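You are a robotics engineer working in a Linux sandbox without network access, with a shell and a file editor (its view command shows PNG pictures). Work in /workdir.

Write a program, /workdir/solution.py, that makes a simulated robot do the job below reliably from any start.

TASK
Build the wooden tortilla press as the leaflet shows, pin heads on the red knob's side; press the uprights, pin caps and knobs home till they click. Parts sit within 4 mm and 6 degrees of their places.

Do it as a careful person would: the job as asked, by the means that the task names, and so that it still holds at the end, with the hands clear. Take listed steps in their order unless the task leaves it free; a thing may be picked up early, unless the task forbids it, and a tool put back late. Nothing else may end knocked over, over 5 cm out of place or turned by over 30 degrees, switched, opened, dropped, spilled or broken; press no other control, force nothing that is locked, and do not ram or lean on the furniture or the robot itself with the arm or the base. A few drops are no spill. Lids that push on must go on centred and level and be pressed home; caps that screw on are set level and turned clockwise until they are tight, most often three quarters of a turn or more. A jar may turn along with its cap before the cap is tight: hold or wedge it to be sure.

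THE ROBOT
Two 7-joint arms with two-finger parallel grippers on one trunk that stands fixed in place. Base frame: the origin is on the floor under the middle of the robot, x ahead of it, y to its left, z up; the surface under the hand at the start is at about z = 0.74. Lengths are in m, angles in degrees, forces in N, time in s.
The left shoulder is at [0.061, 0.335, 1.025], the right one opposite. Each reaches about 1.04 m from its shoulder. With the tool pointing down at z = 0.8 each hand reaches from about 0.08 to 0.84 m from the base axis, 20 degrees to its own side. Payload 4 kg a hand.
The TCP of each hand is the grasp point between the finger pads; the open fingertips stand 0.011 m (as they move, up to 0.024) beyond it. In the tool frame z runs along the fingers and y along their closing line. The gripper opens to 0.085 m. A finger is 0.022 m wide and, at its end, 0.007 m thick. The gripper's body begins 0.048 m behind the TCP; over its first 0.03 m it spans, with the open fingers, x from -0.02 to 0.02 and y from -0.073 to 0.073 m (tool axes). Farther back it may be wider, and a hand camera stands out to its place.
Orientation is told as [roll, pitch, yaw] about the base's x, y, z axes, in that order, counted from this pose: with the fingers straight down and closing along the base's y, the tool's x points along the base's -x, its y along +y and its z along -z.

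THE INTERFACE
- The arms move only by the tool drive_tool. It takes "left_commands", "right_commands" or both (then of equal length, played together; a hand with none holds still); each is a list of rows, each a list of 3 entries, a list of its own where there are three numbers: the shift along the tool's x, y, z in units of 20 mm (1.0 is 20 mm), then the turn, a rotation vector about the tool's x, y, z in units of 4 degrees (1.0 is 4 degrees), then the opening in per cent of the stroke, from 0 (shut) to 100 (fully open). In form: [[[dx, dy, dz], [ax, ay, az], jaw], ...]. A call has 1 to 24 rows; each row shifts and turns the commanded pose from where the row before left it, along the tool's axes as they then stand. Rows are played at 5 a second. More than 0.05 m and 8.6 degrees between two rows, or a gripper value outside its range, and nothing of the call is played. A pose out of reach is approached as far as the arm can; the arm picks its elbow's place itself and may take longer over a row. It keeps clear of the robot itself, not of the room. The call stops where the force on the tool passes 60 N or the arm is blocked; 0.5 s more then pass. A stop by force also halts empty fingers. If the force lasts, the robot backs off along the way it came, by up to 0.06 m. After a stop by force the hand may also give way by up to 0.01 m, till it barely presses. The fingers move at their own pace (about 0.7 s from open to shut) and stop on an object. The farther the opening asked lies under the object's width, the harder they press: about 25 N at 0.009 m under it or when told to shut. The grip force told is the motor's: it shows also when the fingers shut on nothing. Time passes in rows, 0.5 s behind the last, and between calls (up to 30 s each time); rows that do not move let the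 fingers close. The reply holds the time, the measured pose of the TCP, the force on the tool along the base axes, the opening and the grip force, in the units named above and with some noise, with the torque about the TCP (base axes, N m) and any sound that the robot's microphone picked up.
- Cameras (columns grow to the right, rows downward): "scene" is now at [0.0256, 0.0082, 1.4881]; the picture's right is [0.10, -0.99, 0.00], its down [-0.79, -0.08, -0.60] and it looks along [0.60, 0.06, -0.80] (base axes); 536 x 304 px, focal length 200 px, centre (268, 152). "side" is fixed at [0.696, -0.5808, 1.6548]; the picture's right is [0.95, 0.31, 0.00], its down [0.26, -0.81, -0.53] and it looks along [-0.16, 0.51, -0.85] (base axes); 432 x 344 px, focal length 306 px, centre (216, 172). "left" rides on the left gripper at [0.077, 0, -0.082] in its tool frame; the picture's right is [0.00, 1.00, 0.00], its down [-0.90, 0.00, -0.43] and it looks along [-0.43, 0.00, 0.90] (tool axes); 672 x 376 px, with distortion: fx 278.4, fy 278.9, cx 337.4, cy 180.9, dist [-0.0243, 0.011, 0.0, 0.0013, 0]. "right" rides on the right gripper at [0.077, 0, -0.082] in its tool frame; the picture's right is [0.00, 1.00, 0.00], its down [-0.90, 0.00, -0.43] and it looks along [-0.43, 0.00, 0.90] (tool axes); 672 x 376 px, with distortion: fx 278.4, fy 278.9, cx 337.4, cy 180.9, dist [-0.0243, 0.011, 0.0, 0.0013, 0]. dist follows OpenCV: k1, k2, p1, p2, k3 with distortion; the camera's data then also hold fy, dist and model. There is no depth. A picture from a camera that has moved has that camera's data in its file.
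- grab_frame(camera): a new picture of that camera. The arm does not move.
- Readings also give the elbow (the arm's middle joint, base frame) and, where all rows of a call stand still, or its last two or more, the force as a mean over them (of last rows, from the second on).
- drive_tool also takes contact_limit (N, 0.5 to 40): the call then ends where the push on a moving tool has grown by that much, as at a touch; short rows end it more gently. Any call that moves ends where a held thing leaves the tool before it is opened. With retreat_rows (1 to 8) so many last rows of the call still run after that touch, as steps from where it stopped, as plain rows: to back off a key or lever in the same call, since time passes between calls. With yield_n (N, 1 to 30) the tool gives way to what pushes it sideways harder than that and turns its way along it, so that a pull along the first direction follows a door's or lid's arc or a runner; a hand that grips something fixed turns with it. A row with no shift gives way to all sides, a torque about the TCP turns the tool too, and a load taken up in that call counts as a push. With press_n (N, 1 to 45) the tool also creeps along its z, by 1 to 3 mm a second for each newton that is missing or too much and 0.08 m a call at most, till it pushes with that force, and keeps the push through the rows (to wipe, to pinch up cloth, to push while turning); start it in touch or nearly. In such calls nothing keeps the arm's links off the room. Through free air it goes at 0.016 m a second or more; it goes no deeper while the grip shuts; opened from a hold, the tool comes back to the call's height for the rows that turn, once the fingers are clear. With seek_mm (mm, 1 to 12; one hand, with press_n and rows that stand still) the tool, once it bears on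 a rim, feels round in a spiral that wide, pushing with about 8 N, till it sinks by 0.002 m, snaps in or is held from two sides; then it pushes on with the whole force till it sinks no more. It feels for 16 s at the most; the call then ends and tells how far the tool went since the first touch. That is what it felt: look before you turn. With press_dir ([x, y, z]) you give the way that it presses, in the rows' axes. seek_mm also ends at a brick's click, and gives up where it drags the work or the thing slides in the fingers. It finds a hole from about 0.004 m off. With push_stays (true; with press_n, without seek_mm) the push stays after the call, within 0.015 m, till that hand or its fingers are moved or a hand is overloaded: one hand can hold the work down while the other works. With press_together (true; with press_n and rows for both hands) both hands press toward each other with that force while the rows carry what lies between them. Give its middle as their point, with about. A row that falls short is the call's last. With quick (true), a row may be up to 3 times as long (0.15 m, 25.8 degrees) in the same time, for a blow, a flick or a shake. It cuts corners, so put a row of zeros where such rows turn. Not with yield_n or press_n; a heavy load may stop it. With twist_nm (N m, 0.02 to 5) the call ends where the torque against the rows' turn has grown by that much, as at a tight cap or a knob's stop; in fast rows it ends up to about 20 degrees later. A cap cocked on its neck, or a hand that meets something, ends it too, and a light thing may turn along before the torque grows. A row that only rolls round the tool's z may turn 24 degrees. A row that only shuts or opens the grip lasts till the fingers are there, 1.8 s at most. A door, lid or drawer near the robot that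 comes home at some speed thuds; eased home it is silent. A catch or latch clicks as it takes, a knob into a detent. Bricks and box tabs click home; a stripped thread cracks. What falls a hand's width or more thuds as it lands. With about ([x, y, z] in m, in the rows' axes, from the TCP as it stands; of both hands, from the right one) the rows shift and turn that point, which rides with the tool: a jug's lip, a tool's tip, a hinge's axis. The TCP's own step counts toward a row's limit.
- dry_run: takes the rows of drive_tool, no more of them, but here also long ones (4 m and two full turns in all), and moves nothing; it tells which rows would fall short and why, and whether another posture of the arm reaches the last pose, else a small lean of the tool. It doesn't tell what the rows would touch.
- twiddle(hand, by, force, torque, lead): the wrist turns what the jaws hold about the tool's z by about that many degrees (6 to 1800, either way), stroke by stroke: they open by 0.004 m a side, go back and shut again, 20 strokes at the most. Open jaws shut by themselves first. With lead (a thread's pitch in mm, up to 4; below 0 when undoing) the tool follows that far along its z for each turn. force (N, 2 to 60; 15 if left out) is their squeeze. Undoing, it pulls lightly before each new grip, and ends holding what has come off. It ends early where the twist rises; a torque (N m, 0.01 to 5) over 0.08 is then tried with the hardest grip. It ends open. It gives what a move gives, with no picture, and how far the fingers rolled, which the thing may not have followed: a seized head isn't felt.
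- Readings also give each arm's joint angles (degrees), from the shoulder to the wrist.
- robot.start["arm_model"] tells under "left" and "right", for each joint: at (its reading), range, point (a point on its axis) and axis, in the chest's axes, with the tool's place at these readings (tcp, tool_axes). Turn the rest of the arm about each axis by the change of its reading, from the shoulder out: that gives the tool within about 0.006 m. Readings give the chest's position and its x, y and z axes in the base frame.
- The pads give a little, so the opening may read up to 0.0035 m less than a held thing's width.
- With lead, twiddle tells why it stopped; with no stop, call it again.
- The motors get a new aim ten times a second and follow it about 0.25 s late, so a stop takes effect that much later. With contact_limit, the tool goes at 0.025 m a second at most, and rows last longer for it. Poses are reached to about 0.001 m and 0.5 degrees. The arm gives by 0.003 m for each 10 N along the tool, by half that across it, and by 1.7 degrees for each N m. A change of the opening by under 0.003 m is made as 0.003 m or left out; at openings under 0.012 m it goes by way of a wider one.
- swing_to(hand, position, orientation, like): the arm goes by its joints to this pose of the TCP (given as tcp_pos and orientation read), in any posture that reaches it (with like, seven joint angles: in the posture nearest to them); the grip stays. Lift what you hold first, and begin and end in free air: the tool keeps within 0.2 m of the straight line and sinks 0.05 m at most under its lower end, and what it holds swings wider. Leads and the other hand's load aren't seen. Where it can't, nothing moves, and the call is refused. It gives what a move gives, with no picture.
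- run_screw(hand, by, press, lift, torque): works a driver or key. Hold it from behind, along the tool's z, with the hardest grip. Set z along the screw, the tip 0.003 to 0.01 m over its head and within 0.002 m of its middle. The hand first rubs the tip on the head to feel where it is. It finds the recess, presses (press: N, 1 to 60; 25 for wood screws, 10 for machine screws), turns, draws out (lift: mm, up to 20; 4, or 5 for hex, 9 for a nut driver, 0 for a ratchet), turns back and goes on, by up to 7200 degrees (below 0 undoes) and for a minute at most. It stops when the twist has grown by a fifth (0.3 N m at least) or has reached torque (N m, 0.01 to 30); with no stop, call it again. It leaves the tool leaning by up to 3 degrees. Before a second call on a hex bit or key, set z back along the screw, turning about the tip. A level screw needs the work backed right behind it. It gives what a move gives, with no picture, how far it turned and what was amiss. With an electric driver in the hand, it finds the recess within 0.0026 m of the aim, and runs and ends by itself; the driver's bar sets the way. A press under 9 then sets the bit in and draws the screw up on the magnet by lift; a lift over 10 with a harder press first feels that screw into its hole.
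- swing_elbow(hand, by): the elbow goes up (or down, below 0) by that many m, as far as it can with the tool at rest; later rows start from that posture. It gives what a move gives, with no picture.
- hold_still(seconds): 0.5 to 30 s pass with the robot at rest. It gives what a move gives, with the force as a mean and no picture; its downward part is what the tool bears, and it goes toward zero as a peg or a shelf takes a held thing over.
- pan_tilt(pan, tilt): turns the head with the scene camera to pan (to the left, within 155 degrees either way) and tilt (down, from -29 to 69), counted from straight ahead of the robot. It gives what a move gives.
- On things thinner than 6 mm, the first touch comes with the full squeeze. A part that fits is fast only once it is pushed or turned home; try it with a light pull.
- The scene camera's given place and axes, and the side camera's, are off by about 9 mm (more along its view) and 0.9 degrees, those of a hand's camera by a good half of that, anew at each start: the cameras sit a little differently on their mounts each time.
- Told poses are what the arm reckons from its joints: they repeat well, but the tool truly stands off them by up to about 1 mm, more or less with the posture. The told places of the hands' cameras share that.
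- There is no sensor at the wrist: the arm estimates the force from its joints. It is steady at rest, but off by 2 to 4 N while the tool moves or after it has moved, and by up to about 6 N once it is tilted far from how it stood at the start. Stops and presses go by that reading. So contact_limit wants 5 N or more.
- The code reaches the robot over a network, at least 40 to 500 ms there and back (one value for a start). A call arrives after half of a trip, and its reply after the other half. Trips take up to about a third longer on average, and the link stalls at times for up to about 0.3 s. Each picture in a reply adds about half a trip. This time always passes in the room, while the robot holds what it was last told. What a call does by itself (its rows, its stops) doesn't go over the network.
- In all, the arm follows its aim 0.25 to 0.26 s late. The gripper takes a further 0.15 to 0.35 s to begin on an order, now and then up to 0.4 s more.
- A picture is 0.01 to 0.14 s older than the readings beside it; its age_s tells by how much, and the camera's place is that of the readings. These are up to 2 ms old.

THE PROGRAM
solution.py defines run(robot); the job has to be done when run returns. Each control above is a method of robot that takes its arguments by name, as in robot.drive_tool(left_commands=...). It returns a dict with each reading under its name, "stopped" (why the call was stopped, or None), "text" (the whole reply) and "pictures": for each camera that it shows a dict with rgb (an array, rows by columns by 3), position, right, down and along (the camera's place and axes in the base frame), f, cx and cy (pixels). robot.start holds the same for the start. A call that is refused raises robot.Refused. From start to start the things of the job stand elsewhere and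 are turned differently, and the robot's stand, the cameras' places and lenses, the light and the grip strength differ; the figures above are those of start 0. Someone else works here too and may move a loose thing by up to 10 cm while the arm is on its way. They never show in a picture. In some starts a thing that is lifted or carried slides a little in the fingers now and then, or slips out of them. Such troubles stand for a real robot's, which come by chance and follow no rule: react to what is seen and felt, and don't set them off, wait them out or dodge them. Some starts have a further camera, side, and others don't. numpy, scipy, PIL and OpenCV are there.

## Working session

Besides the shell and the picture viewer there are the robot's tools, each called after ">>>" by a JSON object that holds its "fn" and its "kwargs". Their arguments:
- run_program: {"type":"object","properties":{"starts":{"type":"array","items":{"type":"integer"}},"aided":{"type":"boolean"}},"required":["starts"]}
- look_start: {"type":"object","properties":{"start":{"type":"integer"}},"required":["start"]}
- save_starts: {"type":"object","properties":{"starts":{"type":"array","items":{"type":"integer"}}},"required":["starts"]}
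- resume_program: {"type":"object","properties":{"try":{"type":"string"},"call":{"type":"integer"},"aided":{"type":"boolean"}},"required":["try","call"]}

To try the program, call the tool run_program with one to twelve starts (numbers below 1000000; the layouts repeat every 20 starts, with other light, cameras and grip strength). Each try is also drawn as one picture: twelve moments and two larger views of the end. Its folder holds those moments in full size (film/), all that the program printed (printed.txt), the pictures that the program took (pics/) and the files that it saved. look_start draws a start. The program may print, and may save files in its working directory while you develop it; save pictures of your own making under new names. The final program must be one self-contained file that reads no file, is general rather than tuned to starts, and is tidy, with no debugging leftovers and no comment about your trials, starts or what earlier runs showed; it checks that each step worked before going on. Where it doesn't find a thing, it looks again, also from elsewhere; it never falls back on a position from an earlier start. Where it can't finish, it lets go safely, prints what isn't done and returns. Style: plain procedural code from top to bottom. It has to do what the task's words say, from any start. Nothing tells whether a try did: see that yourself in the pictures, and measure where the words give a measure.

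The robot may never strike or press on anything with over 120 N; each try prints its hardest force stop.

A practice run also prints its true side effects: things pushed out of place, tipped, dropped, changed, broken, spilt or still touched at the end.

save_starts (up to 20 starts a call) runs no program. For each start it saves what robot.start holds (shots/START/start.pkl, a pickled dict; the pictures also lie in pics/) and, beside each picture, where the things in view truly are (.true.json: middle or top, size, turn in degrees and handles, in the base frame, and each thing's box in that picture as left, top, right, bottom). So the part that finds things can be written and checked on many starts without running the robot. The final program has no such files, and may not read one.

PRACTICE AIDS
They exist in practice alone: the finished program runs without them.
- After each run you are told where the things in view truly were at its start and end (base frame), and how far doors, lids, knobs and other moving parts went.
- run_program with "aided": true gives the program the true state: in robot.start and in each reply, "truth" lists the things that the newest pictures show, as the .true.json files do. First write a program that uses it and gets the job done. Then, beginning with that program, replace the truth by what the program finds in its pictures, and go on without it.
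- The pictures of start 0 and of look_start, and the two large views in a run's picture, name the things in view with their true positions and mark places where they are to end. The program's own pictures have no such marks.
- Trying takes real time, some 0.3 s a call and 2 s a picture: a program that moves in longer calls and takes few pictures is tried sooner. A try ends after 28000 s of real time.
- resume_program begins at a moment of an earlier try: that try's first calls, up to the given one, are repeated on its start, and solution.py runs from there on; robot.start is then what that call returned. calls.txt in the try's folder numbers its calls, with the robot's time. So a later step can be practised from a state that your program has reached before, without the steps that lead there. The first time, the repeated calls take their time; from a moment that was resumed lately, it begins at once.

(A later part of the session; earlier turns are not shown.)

```bash
cd /workdir && cat p1_geom.py p2_fit.py
```

```text
"""Builds the wooden tortilla press in the order of its leaflet.

Every part has a small model of convex solids. Colour finds the parts in the hand cameras'
pictures, the models' edges place them exactly, and a height map of the table tells which
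grasps and paths are free. Poses are 4 x 4 matrices in the base frame; lengths are in m.
"""
import cv2
import numpy as np
from scipy.spatial import ConvexHull
from scipy.spatial.transform import Rotation

HANDS = ("left", "right")
OTHER = {"left": "right", "right": "left"}
EX, EY, EZ = np.eye(3)
STROKE = 0.085
TOOL_DOWN = np.diag([-1.0, 1.0, -1.0])


# ---------------------------------------------------------------- poses

def unit(v):
    return v / np.maximum(np.linalg.norm(v, axis=-1, keepdims=True), 1e-12)


def frame(rotation=None, at=(0, 0, 0)):
    pose = np.eye(4)
    pose[:3, 3] = at
    if rotation is not None:
        pose[:3, :3] = rotation
    return pose


def shift(x, y, z):
    return frame(at=(x, y, z))


def turn(axis, degrees):
    return frame(Rotation.from_rotvec(np.radians(degrees) * unit(np.asarray(axis, float))).as_matrix())


def moved(pose, by):
    return frame(at=by) @ pose


def inv(pose):
    return np.linalg.inv(pose)


def carry(pose, points):
    return points @ pose[:3, :3].T + pose[:3, 3]


def rotvec(rotation):
    return Rotation.from_matrix(rotation).as_rotvec()


def apart(a, b):
    """Distance (m) and angle (degrees) between two poses."""
    return np.linalg.norm(a[:3, 3] - b[:3, 3]), np.degrees(np.linalg.norm(rotvec(a[:3, :3].T @ b[:3, :3])))


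def twisted(pose, twist, about):
    rotation = Rotation.from_rotvec(twist[3:]).as_matrix()
    return frame(rotation, about + twist[:3] - rotation @ about) @ pose


# ---------------------------------------------------------------- shapes

def box(x, y, z):
    return np.array([[a, b, c] for a in x for b in y for c in z], float)


def circle(radius, count=24):
    angles = np.arange(count) * 2 * np.pi / count
    return radius * np.column_stack([np.cos(angles), np.sin(angles)])


def lathe(*profile):
    """Points of a body turned about z, from (radius, z) pairs."""
    return np.vstack([np.column_stack([circle(r), np.full(24, z)]) for r, z in profile])


def slab(half, outline):
    """Points of an outline in (y, z), drawn out along x."""
    return np.array([[x, y, z] for x in (-half, half) for y, z in outline])


def solid(points):
    hull = ConvexHull(points)
    edges = []
    for i, neighbours in enumerate(hull.neighbors):
        for k, j in enumerate(neighbours):
            if j > i and hull.equations[i, :3] @ hull.equations[j, :3] < 0.9999:
                a, b = points[np.delete(hull.simplices[i], k)]
                edges.append([a, b, hull.equations[i, :3], hull.equations[j, :3]])
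    corners = points[hull.vertices]
    middle = (corners.min(0) + corners.max(0)) / 2
    return {"planes": np.unique(np.round(hull.equations, 6), axis=0), "corners": corners, "edges": edges,
            "faces": points[hull.simplices], "middle": middle,
            "radius": np.linalg.norm(corners - middle, axis=1).max()}


def mark(loop, normal):
    """Edges of an outline that lies in a face, such as the rim of a hole."""
    return [[a, b, normal, normal] for a, b in zip(loop, np.roll(loop, 1, axis=0))]


def slot(x, y, half=(0.0063, 0.0123)):
    return mark(np.array([[x + a * half[0], y + b * half[1], 0] for a, b in ((-1, -1), (1, -1), (1, 1), (-1, 1))]), EZ)


def bore(half, y, z):
    rim = circle(SINK_RADIUS, 16) + (y, z)
    return [e for s in (-1, 1) for e in mark(np.column_stack([np.full(16, s * half), rim]), s * EX)]


def skin(solids, spacing):
    """Points spread over the surface of the solids."""
    points = []
    for body in solids:
        for face in body["faces"]:
            a, b, c = np.roll(face, -np.argmin([np.linalg.norm(face[i - 1] - face[i - 2]) for i in range(3)]), axis=0)
            s = np.linspace(0, 1, int(max(np.linalg.norm(b - a), np.linalg.norm(c - a)) / spacing * 1.5) + 2)
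            t = np.linspace(0, 1, int(np.linalg.norm(c - b) / spacing * 1.5) + 2)
            points.append((a + s[:, None, None] * (b - a + t[None, :, None] * (c - b))).reshape(-1, 3))
    points = np.vstack(points)
    cells = np.round(points / spacing)
    order = np.argsort(-np.abs(points - points.mean(0)).sum(1))
    kept = points[order][np.unique(cells[order], axis=0, return_index=True)[1]]
    return np.vstack([kept] + [body["corners"] for body in solids])


def model(colour, bodies, marks=(), spacing=0.002):
    """A part: its solids, and sample points along every edge that a picture may show."""
    solids = [solid(points) for points in bodies]
    samples = []
    for a, b, n1, n2 in [e for body in solids for e in body["edges"]] + list(marks):
        length = np.linalg.norm(b - a)
        count = max(1, int(round(length / (spacing if length > 0.03 else 0.002))))
        samples += [[a + (b - a) * (k + 0.5) / count, (b - a) / length, n1, n2] for k in range(count)]
    at, along, n1, n2 = np.array(samples).transpose(1, 0, 2)
    bend = (n1 * n2).sum(1)
    corners = np.vstack([body["corners"] for body in solids])
    return {"colour": colour, "solids": solids, "corners": corners, "at": at, "along": along, "n1": n1, "n2": n2,
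            "sharp": (bend < 0.6) | (bend > 0.99999), "middle": (corners.min(0) + corners.max(0)) / 2,
            "size": np.ptp(corners, axis=0)}


# ---------------------------------------------------------------- the kit

SINK_RADIUS = 0.0062
TENON = 0.018
CHEEK_X, POST_X, SLOT_Y = 0.034, 0.022, 0.110
CHEEK_HOLE, POST_HOLE = 0.020, 0.060
BASE_THICK, BLOCK_THICK, BOARD_THICK = 0.032, 0.028, 0.006
PLATE_PEG = np.array([0.057, -0.0575, 0.020])
LEVER_PEG = np.array([0.0, 0.228, 0.013])
PEG_HEIGHT = 0.012
PIN_HEAD = 0.014
PIN_SHAFT = {"long pin": 0.099, "short pin": 0.075}
CAP_HEIGHT = 0.016
SOCKET_X, SOCKET_Y = (-0.085, -0.028, 0.028, 0.085), 0.07


def upright(hole):
    arch = [(-0.018, 0), (0.018, 0)] + [(y, hole + z) for y, z in circle(0.018) if z > -1e-9]
    tenon = box((-0.006, 0.006), (-0.012, 0.012), (-TENON, 0.002))
    return model("dark", [slab(0.009, arch), tenon], bore(0.009, 0, hole))


def stud(colour, height, *more):
    """A pin's head or its cap: a short cylinder with a flat, chamfered end."""
    end = (0.0095, height)
    return model(colour, [lathe((0.011, 0), (0.011, height - 0.0019), end), *more], mark(lathe(end), EZ))


def pin(shaft):
    return stud("steel", PIN_HEAD, lathe((0.005, 0.001), (0.005, -shaft + 0.005), (0.003, -shaft)))


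def knob(colour, *head):
    return model(colour, [lathe((0.011, 0), (0.011, head[0][1] + 0.001)), lathe(*head)])


def peg(at):
    return lathe((0.004, -0.001), (0.004, PEG_HEIGHT)) + at


MODELS = {
    "base": model("wood", [box((-0.09, 0.09), (-0.14, 0.14), (-BASE_THICK, 0))],
                  [e for s in (-1, 1) for e in slot(s * CHEEK_X, SLOT_Y) + slot(s * POST_X, -SLOT_Y)], 0.005),
    "plate": model("wood", [box((-0.085, 0.085), (-0.085, 0.085), (0, 0.020)),
                            box((-0.012, 0.012), (-0.070, 0.074), (0.019, 0.047)),
                            slab(0.024, [(0.0665, 0.004), (0.0665, 0.036)] + list(circle(0.016) + (SLOT_Y, CHEEK_HOLE))),
                            peg(PLATE_PEG)], bore(0.024, SLOT_Y, CHEEK_HOLE), 0.004),
    "lever": model("wood", [slab(0.012, [(0.250, -0.013), (0.250, 0.013)] + list(circle(0.013))), peg(LEVER_PEG)],
                   bore(0.012, 0, 0), 0.004),
    "cheek": upright(CHEEK_HOLE),
    "post": upright(POST_HOLE),
    "long pin": pin(PIN_SHAFT["long pin"]),
    "short pin": pin(PIN_SHAFT["short pin"]),
    "cap": stud("brass", CAP_HEIGHT),
    "red knob": knob("red", (0.0115, 0.015), (0.014, 0.020), (0.014, 0.022), (0.0125, 0.025), (0.0085, 0.0278)),
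    "green knob": knob("green", (0.018, 0.0175), (0.021, 0.0212), (0.021, 0.0255), (0.0197, 0.030), (0.0105, 0.0358)),
    "block": model("pale", [box((-0.115, 0.115), (-0.105, 0.105), (-BLOCK_THICK, 0))],
                   [e for x in SOCKET_X for e in slot(x, SOCKET_Y, (0.0067, 0.0127))], 0.005),
    "board": model("white", [box((-0.135, 0.135), (-0.15, 0.15), (-BOARD_THICK, 0))], (), 0.008),
    "leaflet": model("white", [slab(0.21, [(0, 0), (0.135, 0.265), (0.193, 0)])], (), 0.01),
}


def kind(name):
    return name.rstrip(" 12")


def shape(name):
    return MODELS[kind(name)]


# ---------------------------------------------------------------- the gripper

def tip_reach(gap):
    """How far the fingertips stand beyond the TCP at this opening."""
    return np.sqrt(0.0572 ** 2 - (gap / 2 - 0.0052) ** 2) - 0.0328


def finger_bodies(gap):
    half, tip, share = gap / 2, tip_reach(gap), gap / STROKE
    knuckle = (0.056 + 0.012 * share ** 0.8, -0.062 - 0.026 * share)
    links = [(half + 0.001, tip - 0.040), (half + 0.014, tip - 0.039), (half + 0.032, tip - 0.043),
             (half + 0.033, tip - 0.053), (0.006, -0.078), (0.035, -0.097)] + list(circle(0.007, 6) + knuckle)
    one = [box((-0.011, 0.011), (half, half + 0.007), (tip - 0.0375, tip)),
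           slab(0.008, [(half + 0.006, tip - 0.004), (half + 0.012, tip - 0.006), (half + 0.014, tip - 0.040),
                        (half + 0.006, tip - 0.040)]),
           slab(0.0195, links)]
    return [points * (1, side, 1) for points in one for side in (1, -1)]


HAND_BODIES = [slab(0.0195, [(-0.02, -0.047), (0.02, -0.047), (-0.042, -0.08), (0.042, -0.08), (-0.04, -0.1), (0.04, -0.1)]),
               lathe((0.039, -0.096), (0.039, -0.16)),
               lathe((0.041, -0.16), (0.046, -0.35)),
               box((-0.058, -0.03), (-0.019, 0.019), (-0.12, -0.082)),
               np.array([[x, y, z] for y in (-0.016, 0.016) for x, z in
                         ((0.066, -0.094), (0.091, -0.082), (0.102, -0.105), (0.077, -0.118), (0.036, -0.126))]),
               box((0.03, 0.088), (-0.046, 0.046), (-0.171, -0.142))]


# ---------------------------------------------------------------- pictures and edge fitting

CAMERA_AXES = np.array([[0, 1, 0], [-0.9026, 0, -0.4305], [-0.4305, 0, 0.9026]]).T
MOUNT = {hand: frame(CAMERA_AXES, (0.077, 0, -0.0811)) for hand in HANDS}
VIEW_SWAY = 0.0002
WIDE = 12       # pixels; edges that may be farther off than this are matched all together


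def make_view(hand, picture, tools, gaps):
    """A picture without lens distortion, with the places of both hands when it was taken."""
    lens = np.array([[picture["f"], 0, picture["cx"]], [0, picture.get("fy", picture["f"]), picture["cy"]], [0, 0, 1]])
    height, width = picture["rgb"].shape[:2]
    maps = cv2.initUndistortRectifyMap(lens, np.array(picture.get("dist", np.zeros(5)), float), None, lens,
                                       (width, height), cv2.CV_32FC1)
    rgb = cv2.remap(np.asarray(picture["rgb"], np.float32), *maps, cv2.INTER_CUBIC, borderMode=cv2.BORDER_REPLICATE)
    rgb = np.clip(rgb, 0, 255)
    red, green, blue = np.moveaxis(cv2.GaussianBlur(rgb, (0, 0), 0.6), 2, 0) + 15
    tones = np.dstack([np.sqrt((red + 2 * green + blue) / 400) * 2, 1.5 * np.log(red / green), 0.7 * np.log(blue / green)])
    return {"hand": hand, "lens": lens, "rgb": rgb, "tones": tones, "tools": tools, "gaps": gaps}


def camera(view):
    return view["tools"][view["hand"]] @ MOUNT[view["hand"]]


def project(view, points):
    """Pixels of points in the base frame, and the points in the camera's frame."""
    local = carry(inv(camera(view)), points)
    return (local / np.maximum(local[..., 2:], 0.005)) @ view["lens"][:2].T, local


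def inside(view, pixels, border):
    height, width = view["rgb"].shape[:2]
    return ((pixels > border) & (pixels < (width - 1 - border, height - 1 - border))).all(-1)


def hand_solids(view):
    if "hands" not in view:
        view["hands"] = [(view["tools"][hand], solid(points)) for hand in HANDS
                         for points in finger_bodies(view["gaps"][hand]) + HAND_BODIES[:1 if hand == view["hand"] else None]]
    return view["hands"]


def hidden(points, eye, bodies, grow):
    """Which points lie behind one of the placed solids, when these are grown by so much."""
    result = np.zeros(len(points), bool)
    rays = unit(points - eye)
    for pose, body in bodies:
        towards = carry(pose, body["middle"]) - eye
        near = np.flatnonzero(~result & (towards @ towards - (rays @ towards) ** 2 < (body["radius"] + abs(grow)) ** 2))
        if len(near):
            normals = body["planes"][:, :3] @ pose[:3, :3].T
            offsets = body["planes"][:, 3] - normals @ pose[:3, 3] - grow
            here, there = points[near] @ normals.T + offsets, eye @ normals.T + offsets
            cut = here / np.where(np.abs(here - there) < 1e-12, 1e-12, here - there)
            enter = np.where(here > 0, np.where(there > 0, np.inf, cut), 0).max(1)
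            result[near] = enter < np.where((there > 0) & (here <= 0), cut, 1).min(1)
    return result


def placed_solids(poses, names):
    return [(poses[name], body) for name in names for body in shape(name)["solids"]]


def visible_edges(view, name, poses):
    """Indices of the part's edge samples that the view shows."""
    part, eye = shape(name), camera(view)[:3, 3]
    towards = unit(carry(inv(poses[name]), eye) - part["at"])
    one, two = (part["n1"] * towards).sum(1), (part["n2"] * towards).sum(1)
    outline, across = one * two < 0, np.abs((part["along"] * towards).sum(1)) < 0.93
    index = np.flatnonzero(across & (outline | (part["sharp"] & (np.minimum(one, two) > 0.2))))
    points = carry(poses[name], part["at"][index])
    pixels, local = project(view, points)
    keep = inside(view, pixels, 5) & (local[:, 2] > 0.03)
    index, points = index[keep], points[keep]
    keep = ~hidden(points, eye, placed_solids(poses, [n for n in poses if n != "leaflet" or n == name]), -0.0003)
    index, points = index[keep], points[keep]
    return index[~hidden(points, eye, hand_solids(view), 0.0012)]


def match_edges(view, points, along, reach):
    """Looks across each edge for the picture's edge: its offset in pixels, its strength, and
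    how that offset changes as the point moves."""
    pixels, local = project(view, points)
    tangent = unit(project(view, points + 0.0005 * along)[0] - pixels)
    normal = tangent @ [[0, 1], [-1, 0]]
    steps = np.arange(-reach - 1.5, reach + 1.51, 0.5)
    profile = 0
    for side in (-1, 0, 1):
        spots = pixels[:, None] + steps[:, None] * normal[:, None] + side * tangent[:, None]
        profile = profile + cv2.remap(view["tones"], spots.astype(np.float32), None, cv2.INTER_LINEAR,
                                      borderMode=cv2.BORDER_REPLICATE) / 3
    slope = np.linalg.norm(profile[:, 4:] + profile[:, 3:-1] - profile[:, 1:-3] - profile[:, :-4], axis=2) / 3
    steps, before, here, after = steps[3:-3], slope[:, :-2], slope[:, 1:-1], slope[:, 2:]
    peaks = np.where((here >= before) & (here > after), here, 0)
    likely = np.exp(-(steps / reach) ** 2)
    if reach > WIDE:
        shifts = normal @ np.vstack([circle(radius, 6 * radius + 1) for radius in range(reach)]).T
        votes = np.take_along_axis(np.minimum(here, 0.12), np.round(2 * (shifts - steps[0])).astype(int), 1).sum(0)
        likely = np.exp(-((steps - shifts[:, votes.argmax(), None]) / 2.5) ** 2)
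    best = np.arange(len(points)), np.argmax(peaks * likely, axis=1)
    fine = 0.25 * (before - after)[best] / np.minimum((before - 2 * here + after)[best], -1e-6)
    scaled = normal * np.diag(view["lens"])[:2] / local[:, 2:]
    change = np.column_stack([scaled, -(scaled * local[:, :2]).sum(1) / local[:, 2]]) @ camera(view)[:3, :3].T
    return steps[best[1]] + np.clip(fine, -0.5, 0.5), peaks[best], change


def freedom(shifts, degrees, axes=np.eye(3)):
    """The twists that a fit may use, each as large as its expected error."""
    twists = np.zeros((6, 6))
    twists[:3, :3], twists[3:, 3:] = axes * shifts, axes * np.radians(degrees)
    return twists


def fit(views, poses, groups, reaches=(5, 4, 3, 2, 2, 1.5), mounts=None):
    """Moves each group of parts, given as (names, freedom), until its edges lie on those of the
    pictures. With mounts (a freedom), the cameras' seats on the hands are corrected too.
    Returns the new poses and, for each group, how many edge points were found and how many sought."""
    poses = dict(poses)
    size = 6 * len(groups) + 12 + 3 * len(views)
    total, shown = np.zeros(size), {}
    for step, reach in enumerate(reaches):
        system, pull = np.eye(size), -total
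        found = np.zeros((len(groups), 2))
        pivots = [carry(poses[names[0]], shape(names[0])["middle"]) for names, _ in groups]
        for v, view in enumerate(views):
            lens_pose = camera(view)
            seat, sway = 6 * (len(groups) + HANDS.index(view["hand"])), 6 * len(groups) + 12 + 3 * v
            for g, (names, free) in enumerate(groups):
                for name in names:
                    if step % 2 == 0:
                        shown[v, name] = visible_edges(view, name, poses)
                    index = shown[v, name]
                    if len(index) == 0:
                        continue
                    points = carry(poses[name], shape(name)["at"][index])
                    offset, strength, change = match_edges(view, points, shape(name)["along"][index] @ poses[name][:3, :3].T, reach)
                    rows = np.zeros((len(index), size))
                    rows[:, 6 * g:6 * g + 6] = np.hstack([change, np.cross(points - pivots[g], change)]) @ free
                    if mounts is not None:
                        local = change @ lens_pose[:3, :3]
                        rows[:, seat:seat + 6] = -np.hstack([local, np.cross(carry(inv(lens_pose), points), local)]) @ mounts
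                    rows[:, sway:sway + 3] = change * VIEW_SWAY
                    offset = offset - rows[:, sway:sway + 3] @ total[sway:sway + 3]
                    weight = np.clip((strength - 0.015) / 0.06, 0, 1) / (1 + (offset / (0.3 * reach)) ** 2) / reach ** 2
                    system += rows.T @ (rows * weight[:, None])
                    pull = pull + rows.T @ (weight * offset)
                    found[g] += np.sum((strength > 0.03) & (np.abs(offset) < 1)), len(index)
        change = np.linalg.solve(system, pull)
        total += change
        for g, (names, free) in enumerate(groups):
            for name in names:
                poses[name] = twisted(poses[name], free @ change[6 * g:6 * g + 6], pivots[g])
        for k, hand in enumerate(HANDS if mounts is not None else ()):
            seat = 6 * (len(groups) + k)
            MOUNT[hand] = MOUNT[hand] @ twisted(np.eye(4), mounts @ change[seat:seat + 6], np.zeros(3))
    return poses, found
```

```bash
cd /workdir && cat p4_arm.py
```

```text
# ---------------------------------------------------------------- what is known

NOW = {}        # the robot and its latest readings
ARM = {}        # each arm's joints
PARTS = {}      # the pose of every part that is not in a hand
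HELD = {}       # hand: (part, its pose in the tool frame)
BUILT = {}      # the parts on the base, and their poses in its frame
HOME = []       # the parts that are fully in their places, in the order of the steps
TABLE = {"z": 0.74}


def need(condition, trouble):
    if not condition:
        raise RuntimeError(trouble)


def act(control, **arguments):
    NOW.update(getattr(NOW["robot"], control)(**arguments))
    NOW["clicked"] = NOW.get("clicked") or any(line.startswith("heard") and ("snap" in line or "click" in line)
                                               for line in NOW["text"].splitlines())
    return NOW


def tool(hand):
    rotation = Rotation.from_euler("xyz", NOW[hand + "_orientation"], degrees=True).as_matrix()
    return frame(rotation @ TOOL_DOWN, NOW[hand + "_tcp_pos"])


def gap(hand):
    return NOW[hand + "_finger_gap"]


def force(hand):
    return np.array(NOW[hand + "_force"])


def joints(hand):
    return np.radians(NOW[hand + "_joint angles"])


def load(hand):
    return HELD[hand][0] if hand in HELD else None


def world():
    return {**PARTS, **{name: tool(hand) @ grip for hand, (name, grip) in HELD.items()}}


def snap(hand):
    drive(hand, [], rest=1)
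    picture = act("grab_frame", camera=hand)["pictures"][hand]
    tools = {h: tool(h) for h in HANDS}
    axes = np.array([picture["right"], picture["down"], picture["along"]]).T
    tools[hand][:3, :3] = Rotation.from_matrix(axes @ CAMERA_AXES.T).as_matrix()
    return make_view(hand, picture, tools, {h: gap(h) for h in HANDS})


# ---------------------------------------------------------------- the arms' joints

UPPER_ARM, FOREARM, WRIST = 0.4208, 0.3143, 0.3095
SWIVELS = np.radians(np.arange(-40, 81, 10))
STATION_YAWS = (0, 50, -50, 100, -100)


def load_arms(start):
    chest = frame(np.array(start["chest axes"]).T, start["chest position"])
    for hand in HANDS:
        told = start["arm_model"][hand]
        point, axis = carry(chest, np.array(told["point"])), unit(np.array(told["axis"]) @ chest[:3, :3].T)
        ARM[hand] = {"at": np.radians(told["at"]), "range": np.radians(told["range"]), "point": point, "axis": axis,
                     "tool": chest @ frame(np.array(told["tool_axes"]).T, told["tcp"]),
                     "shoulder": np.append(point[0, :2], point[1, 2]), "sense": np.sign(axis[0, 2]),
                     "side": 1 if hand == "left" else -1}


def forward(hand, angles):
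    """For rows of joint angles: the tool's rotation and place, each joint's axis and place."""
    arm, axes, points = ARM[hand], [], []
    rotation, offset = np.tile(np.eye(3), (len(angles), 1, 1)), 0
    for j in range(7):
        axes.append(rotation @ arm["axis"][j])
        points.append(rotation @ arm["point"][j] + offset)
        rotation = rotation @ Rotation.from_rotvec(np.outer(angles[:, j] - arm["at"][j], arm["axis"][j])).as_matrix()
        offset = points[-1] - rotation @ arm["point"][j]
    return rotation @ arm["tool"][:3, :3], rotation @ arm["tool"][:3, 3] + offset, np.stack(axes, 1), np.stack(points, 1)


def follow(hand, angles, paths):
    """The joint angles along each path, with the least joint motion, as the robot moves them."""
    track = []
    for goal in paths.transpose(1, 0, 2, 3):
        for _ in range(3):
            rotation, place, axes, points = forward(hand, angles)
            error = np.hstack([goal[:, :3, 3] - place, rotvec(goal[:, :3, :3] @ rotation.transpose(0, 2, 1))])
            jacobian = np.concatenate([np.cross(axes, place[:, None] - points), axes], axis=2)
            step = jacobian @ np.linalg.solve(jacobian.transpose(0, 2, 1) @ jacobian + 2e-5 * np.eye(6), error[..., None])
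            angles = angles + np.clip(step[..., 0], -0.4, 0.4)
        track.append(np.where(np.abs(error).max(1, keepdims=True) < 0.003, angles, 9.0))
    return np.stack(track, 1)


def strain(hand, angles):
    """A cost for joints near their ends; infinite where they pass them."""
    low, high = ARM[hand]["range"].T
    margin = np.degrees(np.minimum(angles - low, high - angles)) - (0, 15, 0, 8, 0, 0, 0)
    cost = (np.maximum(0, 1 - margin / (20, 20, 20, 20, 20, 12, 20)) ** 2).sum(-1)
    return np.where(margin.min(-1) > 2, cost, np.inf)


def postures(hand, poses):
    """Joint angles that reach each pose, for every swivel of the elbow and both ways of the wrist, and their costs."""
    def angle(a, b, about):
        return np.arctan2((np.cross(a, b) * about).sum(-1), (a * b).sum(-1))

    arm = ARM[hand]
    along, across = poses[:, None, :3, 2], poses[:, None, :3, 1]
    line = poses[:, None, :3, 3] - WRIST * along - arm["shoulder"]
    span = np.linalg.norm(line, axis=-1, keepdims=True)
    ahead = (span ** 2 + UPPER_ARM ** 2 - FOREARM ** 2) / (2 * span)
    outward = unit(np.cross(EZ, line))
    bulge = np.cos(SWIVELS)[:, None] * np.cross(unit(line), outward) + np.sin(SWIVELS)[:, None] * outward * arm["side"]
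    upper = unit(ahead * unit(line) + np.sqrt(np.maximum(UPPER_ARM ** 2 - ahead ** 2, 1e-8)) * bulge)
    fore = unit(line - UPPER_ARM * upper)
    shoulder, elbow, wrist = unit(np.cross(EZ, upper)), unit(np.cross(upper, fore)), unit(np.cross(fore, along))
    angles = np.stack([angle(EY, shoulder, EZ) * arm["sense"], angle(EZ, upper, shoulder),
                       -angle(shoulder, elbow, upper) * arm["sense"], angle(upper, fore, elbow),
                       -angle(elbow, wrist, fore) * arm["sense"], angle(fore, along, wrist),
                       -angle(wrist, -across, along) * arm["sense"]], axis=-1)
    flipped = angles * (1, 1, 1, 1, 1, -1, 1) - np.pi * np.sign(angles) * (0, 0, 0, 0, 1, 0, 1)
    angles = np.concatenate([angles, flipped], axis=1)
    awkward = 0.25 * (np.tile(SWIVELS, 2) - 0.3) ** 2 + 0.3 * (angles[..., 5] < 0) + np.exp(-(angles[..., 5] / 0.3) ** 2)
    return angles, np.where(span[..., 0] < UPPER_ARM + FOREARM, strain(hand, angles) + awkward, np.inf)


# ---------------------------------------------------------------- free space

CELL, MAP_CORNER, MAP_CELLS = 0.0015, np.array([0.0, -0.9]), (800, 1200)
MARGINS = (0.0015, 0.0045, 0.009, 0.018)
CLOUDS = {}


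def heights(poses):
    """The height of the table and of the given parts, over a grid."""
    top = np.full(MAP_CELLS, TABLE["z"], np.float32)
    for pose, body in placed_solids(poses, poses):
        cells = (carry(pose, body["corners"])[:, :2] - MAP_CORNER) / CELL
        (i0, j0), (i1, j1) = np.clip([cells.min(0), cells.max(0) + 2], 0, MAP_CELLS).astype(int)
        x, y = np.arange(i0, i1)[:, None] * CELL + MAP_CORNER[0], np.arange(j0, j1) * CELL + MAP_CORNER[1]
        low, high = np.full((i1 - i0, j1 - j0), -9.0), np.full((i1 - i0, j1 - j0), 9.0)
        for plane in body["planes"] @ inv(pose):
            level = -(plane[0] * x + plane[1] * y + plane[3]) / (plane[2] if abs(plane[2]) > 1e-6 else 1e-6)
            low, high = (np.maximum(low, level), high) if plane[2] < -1e-6 else (low, np.minimum(high, level))
        top[i0:i1, j0:j1] = np.maximum(top[i0:i1, j0:j1], np.where(high >= low, high, 0))
    return top


def height_at(top, points):
    i, j = (np.clip((points[..., k] - MAP_CORNER[k]) / CELL + 0.5, 0, MAP_CELLS[k] - 1).astype(np.int32) for k in (0, 1))
    return top[i, j]


def ground(without=None):
    """Height maps of all parts but one, widened by each of the margins."""
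    top = heights({name: pose for name, pose in world().items() if name != without})
    if "board" in PARTS:
        i, j = ((PARTS["board"][:2, 3] + (-0.08, 0.22) - MAP_CORNER) / CELL).astype(int)
        top[i:, j:] = np.maximum(top[i:, j:], TABLE["z"] + 0.22)    # other people's things, beside the parts board
    maps = []
    for before, margin in zip((0,) + MARGINS, MARGINS):
        width = 2 * round((margin - before) / CELL) + 1
        top = cv2.dilate(top, cv2.getStructuringElement(cv2.MORPH_ELLIPSE, (width, width)))
        maps.append(top)
    return maps


def hand_cloud(opening):
    """Points on the fingers, and on the rest of the hand, in the tool frame."""
    key = round(opening, 3)
    if key not in CLOUDS:
        fingers = [solid(points) for points in finger_bodies(key)]
        CLOUDS[key] = skin(fingers[:4], 0.003), np.vstack([skin(fingers[4:], 0.008), HAND_SKIN])
    return CLOUDS[key]


def part_cloud(name):
    if kind(name) not in CLOUDS:
        CLOUDS[kind(name)] = skin(shape(name)["solids"], 0.008 if kind(name) == "plate" else 0.004)
    return CLOUDS[kind(name)]


HAND_SKIN = skin([solid(points) for points in HAND_BODIES], 0.012)


def headroom(top, poses, cloud):
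    """For each pose, how far the cloud's lowest point is over the height map."""
    result = np.zeros(len(poses))
    for k in range(0, len(poses), 200):
        some = poses[k:k + 200].astype(np.float32)
        points = (some[:, :3, :3] @ cloud.T.astype(np.float32) + some[:, :3, 3:]).transpose(0, 2, 1)
        result[k:k + 200] = (points[..., 2] - height_at(top, points)).min(1)
    return result


def crowding(maps, poses, opening):
    """A cost for a hand that comes near to things; infinite where it would touch them."""
    fingers, body = hand_cloud(opening)
    total = np.zeros(len(poses))
    for cloud, levels, prices in ((body, maps[1:], (1.0, 0.35, 0.0)), (fingers, maps[:3], (0.8, 0.3, 0.0))):
        cost, alive = np.full(len(poses), np.inf), np.flatnonzero(np.isfinite(total))
        for level, (top, price) in enumerate(zip(levels, prices)):
            alive = alive[headroom(top, poses[alive], cloud) > (0.003 + 0.004 * level if cloud is body else 0.0007)]
            cost[alive] = price
        total += cost
    return total


def limb(tool_poses, elbows):
    """Balls that cover a hand and its forearm: their middles for each pose, and their radii."""
    balls = np.array([[0, 0, 0, 0.03], [0, 0.035, -0.06, 0.042], [0, -0.035, -0.06, 0.042], [0.08, 0, -0.1, 0.027],
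                      [0.05, 0, -0.156, 0.055]] + [[0, 0, -z, 0.052] for z in np.linspace(0.11, WRIST, 5)])
    hand = balls[:, :3] @ tool_poses[:, :3, :3].transpose(0, 2, 1) + tool_poses[:, None, :3, 3]
    forearm = hand[:, -1:] + np.linspace(0.2, 1, 5)[:, None] * (elbows[:, None] - hand[:, -1:])
    return np.hstack([hand, forearm]), np.append(balls[:, 3], np.full(5, 0.055))


def arms_apart(one, other):
    (a, a_radius), (b, b_radius) = one, other
    return (np.linalg.norm(a[:, :, None] - b[:, None], axis=-1) - a_radius[:, None] - b_radius).min((1, 2))


def resting_limb(hand):
    return limb(tool(hand)[None], np.array([NOW[hand + "_elbow"]]))


# ---------------------------------------------------------------- moving

def line(a, b, step=0.04, degrees=8.0):
    """Poses from a (left out) to b."""
    distance, angle = apart(a, b)
    shares = np.linspace(0, 1, int(max(distance / step, angle / degrees)) + 2)[1:]
    about = rotvec(a[:3, :3].T @ b[:3, :3])
    return [frame(a[:3, :3] @ Rotation.from_rotvec(about * s).as_matrix(), a[:3, 3] + (b[:3, 3] - a[:3, 3]) * s) for s in shares]


def chain(poses, step=0.04):
    return [poses[0]] + [pose for a, b in zip(poses, poses[1:]) for pose in line(a, b, step)]


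def rows_along(start, path, jaw):
    return [[list(a[:3, :3].T @ (b[:3, 3] - a[:3, 3]) / 0.02), list(np.degrees(rotvec(a[:3, :3].T @ b[:3, :3])) / 4), jaw]
            for a, b in zip([start] + list(path), path)]


def jaw(hand):
    return NOW.get(hand + " jaw", 100.0)


def still_rows(hand, count):
    return [[[0, 0, 0], [0, 0, 0], jaw(hand)]] * count


def drive(hand, path, rest=0, **options):
    """Plays the path, and so many still rows behind it; tells whether it ran to its end."""
    rows = rows_along(tool(hand), list(path), jaw(hand)) + still_rows(hand, rest)
    for k in range(0, len(rows), 24):
        if act("drive_tool", **{hand + "_commands": rows[k:k + 24]}, **options)["stopped"]:
            return False
    return True


def slide(hand, goal, step=0.03, **options):
    return drive(hand, line(tool(hand), goal, step), **options)


def settle(hand, goal):
    """Takes up the last millimetre that friction and load leave."""
    for _ in range(3):
        distance, angle = apart(tool(hand), goal)
        if distance < 0.0004 and angle < 0.3:
            break
        slide(hand, goal, rest=2)


def set_jaws(hand, opening):
    NOW[hand + " jaw"] = float(np.clip(opening / STROKE * 100, 0, 100))
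    drive(hand, [], rest=3)


def wrist_span(hand, pose):
    return pose[:3, 3] - WRIST * pose[:3, 2] - ARM[hand]["shoulder"]


def within_reach(hand, pose, least, most):
    """The pose, moved level towards or from the shoulder till the wrist is within these distances of it."""
    out = wrist_span(hand, pose)
    flat = np.linalg.norm(out[:2])
    return moved(pose, out * (1, 1, 0) * (np.clip(flat, *np.sqrt(np.maximum(np.square([least, most]) - out[2] ** 2, (0, 0.1)))) / flat - 1))


def flight(hand, a, b, long_way, maps, cloud):
    """A path from a to b that rises clear of everything, rolling the tool the short or the long way round."""
    lean = np.cross(a[:3, 2], b[:3, 2])
    lean = unit(lean) * np.arctan2(np.linalg.norm(lean), a[:3, 2] @ b[:3, 2])
    roll = rotvec(a[:3, :3].T @ Rotation.from_rotvec(-lean).as_matrix() @ b[:3, :3])[2]
    roll -= long_way * np.copysign(2 * np.pi, roll)
    count = int(max(apart(a, b)[0] / 0.035, np.degrees(np.hypot(roll, np.linalg.norm(lean))) / 7.5)) + 2
    level = [frame(Rotation.from_rotvec(lean * s).as_matrix() @ a[:3, :3] @ turn(EZ, np.degrees(roll) * s)[:3, :3],
                   a[:3, 3] + (b[:3, 3] - a[:3, 3]) * s) for s in np.linspace(0, 1, count)]
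    spans = [np.linalg.norm(wrist_span(hand, pose)) for pose in (a, b)]
    for lift in np.arange(0, 0.33, 0.02):
        floor = min(a[2, 3], b[2, 3]) + lift
        raised = [within_reach(hand, moved(p, EZ * max(0, floor - p[2, 3])), min(0.42, *spans), max(0.705, *spans)) for p in level]
        if headroom(maps[-1], np.array(raised), cloud).min() > 0.022:
            path = [a] + raised[:1] * 2 * bool(lift) + raised[1:] + raised[-1:] * bool(lift) + [b]
            return chain(path, 0.045)[1:]
    return None


def path_cost(hand, angles, path, work):
    """What it costs the arm to play the path, and the work behind it, from these joint angles."""
    poses = np.array(list(path) + list(work))
    track = follow(hand, angles[None], poses[None])[0]
    costs = strain(hand, track)
    if not np.isfinite(costs).all():
        return np.inf
    elbows = forward(hand, track)[3][:, 3]
    room = arms_apart(limb(poses, elbows), resting_limb(OTHER[hand]))
    if room.min() < min(0.012, room[0] - 0.002) or elbows[:, 2].min() < TABLE["z"] + 0.24:
        return np.inf
    singular = np.exp(-(track[len(path):, 5] / 0.25) ** 2).max()
    return costs[len(path):].max() + 0.3 * costs.max() + singular + 0.006 * len(path)


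def passes_dry_run(hand, path):
    kept = [path[k] for k in np.unique(np.linspace(0, len(path) - 1, 24).round().astype(int))]
    try:
        reply = NOW["robot"].dry_run(**{hand + "_commands": rows_along(tool(hand), kept, jaw(hand))})
    except NOW["robot"].Refused:
        return False
    return hand + " hand would fall short" not in reply


def station(hand, pose, yaw):
    """A pose like this one but more upright, high up before the arm's own shoulder, where it can swing freely."""
    excess = np.degrees(np.arccos(np.clip(-pose[2, 2], -1, 1))) - 25
    rotation = (turn(EZ, yaw) @ turn(np.cross(EZ, pose[:3, 2]), max(excess, 0)) @ pose)[:3, :3]
    return frame(rotation, np.array([0.44, 0.30 * ARM[hand]["side"], TABLE["z"] + 0.33]) + 0.17 * rotation[:, 2] * (1, 1, 0))


def best_entry(hand, work, maps, cloud):
    """The cost, the station and the joint angles there from which the arm best reaches the work."""
    angles, costs = postures(hand, work[-1][None])
    seeds = angles[0][[k for k in np.argsort(costs[0])[:8] if np.isfinite(costs[0, k])]]
    entries = [(np.inf, None, None)]
    for yaw in STATION_YAWS if len(seeds) else ():
        there = station(hand, work[0], yaw)
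        back = flight(hand, work[0], there, False, maps, cloud)
        if back and min(entry[0] for entry in entries) > 0.6:
            starts = follow(hand, seeds, np.array([work[::-1] + back] * len(seeds)))[:, -1]
            entries += [(path_cost(hand, start, back[::-1], work), there, start) for start in starts]
    return min(entries, key=lambda entry: entry[0])


def way_out(hand, maps, cloud):
    """A path to a station, or else just high enough to swing from there; None if there is neither."""
    here = tool(hand)
    ends = [station(hand, here, yaw) for yaw in STATION_YAWS]
    ends += [within_reach(hand, frame(end[:3, :3], np.append(here[:2, 3], end[2, 3])), 0.42, 0.68) for end in ends + [frame(here[:3, :3], ends[0][:3, 3])]]
    paths = (flight(hand, here, end, False, maps, cloud) for end in ends)
    return next((path for path in paths if path and np.isfinite(path_cost(hand, joints(hand), path[:-1], path[-1:]))), None)


def swing(hand, work, maps, cloud, to_beat):
    """Changes the arm's posture at its station for one that suits the work, if that costs less than to_beat."""
    cost, there, angles = best_entry(hand, work, maps, cloud)
    if not cost + 0.7 < to_beat:
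        return False
    away = way_out(hand, maps, cloud)
    if away is None:
        act("swing_elbow", hand=hand, by=0.2)
        away = way_out(hand, maps, cloud)
    if away is None or not drive(hand, away):
        return False
    try:
        act("swing_to", hand=hand, position=list(there[:3, 3]), like=list(np.degrees(angles)),
            orientation=list(Rotation.from_matrix(there[:3, :3] @ TOOL_DOWN).as_euler("xyz", degrees=True)))
    except NOW["robot"].Refused:
        pass
    return True


def go(hand, poses, maps=None):
    """Takes the tool over everything to the first pose, in a posture that also reaches the others."""
    maps = maps or ground(load(hand))
    cloud = np.vstack(hand_cloud(gap(hand)) + ((carry(HELD[hand][1], part_cloud(HELD[hand][0])),) if hand in HELD else ()))
    work = chain(list(poses), 0.02)
    for may_swing in (True, False):
        paths = [flight(hand, tool(hand), work[0], long_way, maps, cloud) for long_way in (False, True)]
        options = sorted(((path_cost(hand, joints(hand), path, work), path) for path in paths if path), key=lambda o: o[0])
        best = options[0][0] if options else np.inf
        if may_swing and best > 0.9 and swing(hand, work, maps, cloud, best):
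            continue
        for cost, path in options:
            if np.isfinite(cost) and passes_dry_run(hand, path + work):
                drive(hand, path, rest=1)
                distance, angle = apart(tool(hand), work[0])
                return distance < 0.008 and angle < 3
        if not (may_swing and np.isfinite(best) and swing(hand, work, maps, cloud, np.inf)):
            break
    return False


def park(hand):
    place = np.array([0.26, 0.56 * ARM[hand]["side"], TABLE["z"] + 0.31])
    if np.linalg.norm(tool(hand)[:3, 3] - place) > 0.03:
        poses = np.array([frame(at=place) @ turn(EZ, yaw) @ frame(TOOL_DOWN) for yaw in range(0, 360, 30)])
        go_to_best(hand, poses, np.zeros(len(poses)))


def go_to_best(hand, poses, costs):
    """Goes to one of the poses: a cheap one that suits the arm and isn't far from how it stands."""
    maps = ground()
    angles, prices = postures(hand, poses)
    costs = costs + (prices + 0.12 * np.abs(angles - joints(hand)).sum(-1)).min(1)
    order = np.array([k for k in np.argsort(costs)[:300] if np.isfinite(costs[k])], int)
    order = order[headroom(maps[-1], poses[order], np.vstack(hand_cloud(gap(hand)))) > 0.015]
    order = order[arms_apart(limb(poses[order], poses[order, :3, 3] - WRIST * poses[order, :3, 2]), resting_limb(OTHER[hand])) > 0.03]
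    return any(go(hand, [poses[k]], maps) for k in order[:4])


def view_poses(hand, target, distance, direction=-EZ):
    """Tool poses from which the camera sees the target, clear of the fingers, and how far each is off the direction."""
    rays = unit(np.array([direction + tilt * (np.cos(a) * EX + np.sin(a) * EY) for tilt in (0.2, 0.45, 0.8)
                          for a in np.radians(np.arange(0, 360, 45))] + [direction]))
    poses, costs = [], []
    for row in (-0.3, -0.1, 0.1):
        sight = MOUNT[hand][:3, :3] @ unit(np.array([0, row, 1]))
        for ray in rays:
            aligned = frame(Rotation.align_vectors([ray], [sight])[0].as_matrix())
            for roll in range(0, 360, 30):
                poses.append(frame(at=target - distance * ray) @ turn(ray, roll) @ aligned @ frame(at=-MOUNT[hand][:3, 3]))
                costs.append(6 * (1 - ray @ unit(direction)) + abs(row + 0.1))
    return np.array(poses), np.array(costs)


def look(hand, target, distance, direction=-EZ):
    """A picture of the target from about that distance and direction, or None if the arm can't get there."""
    if not go_to_best(hand, *view_poses(hand, target, distance, direction)):
        return None
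    return snap(hand)
```

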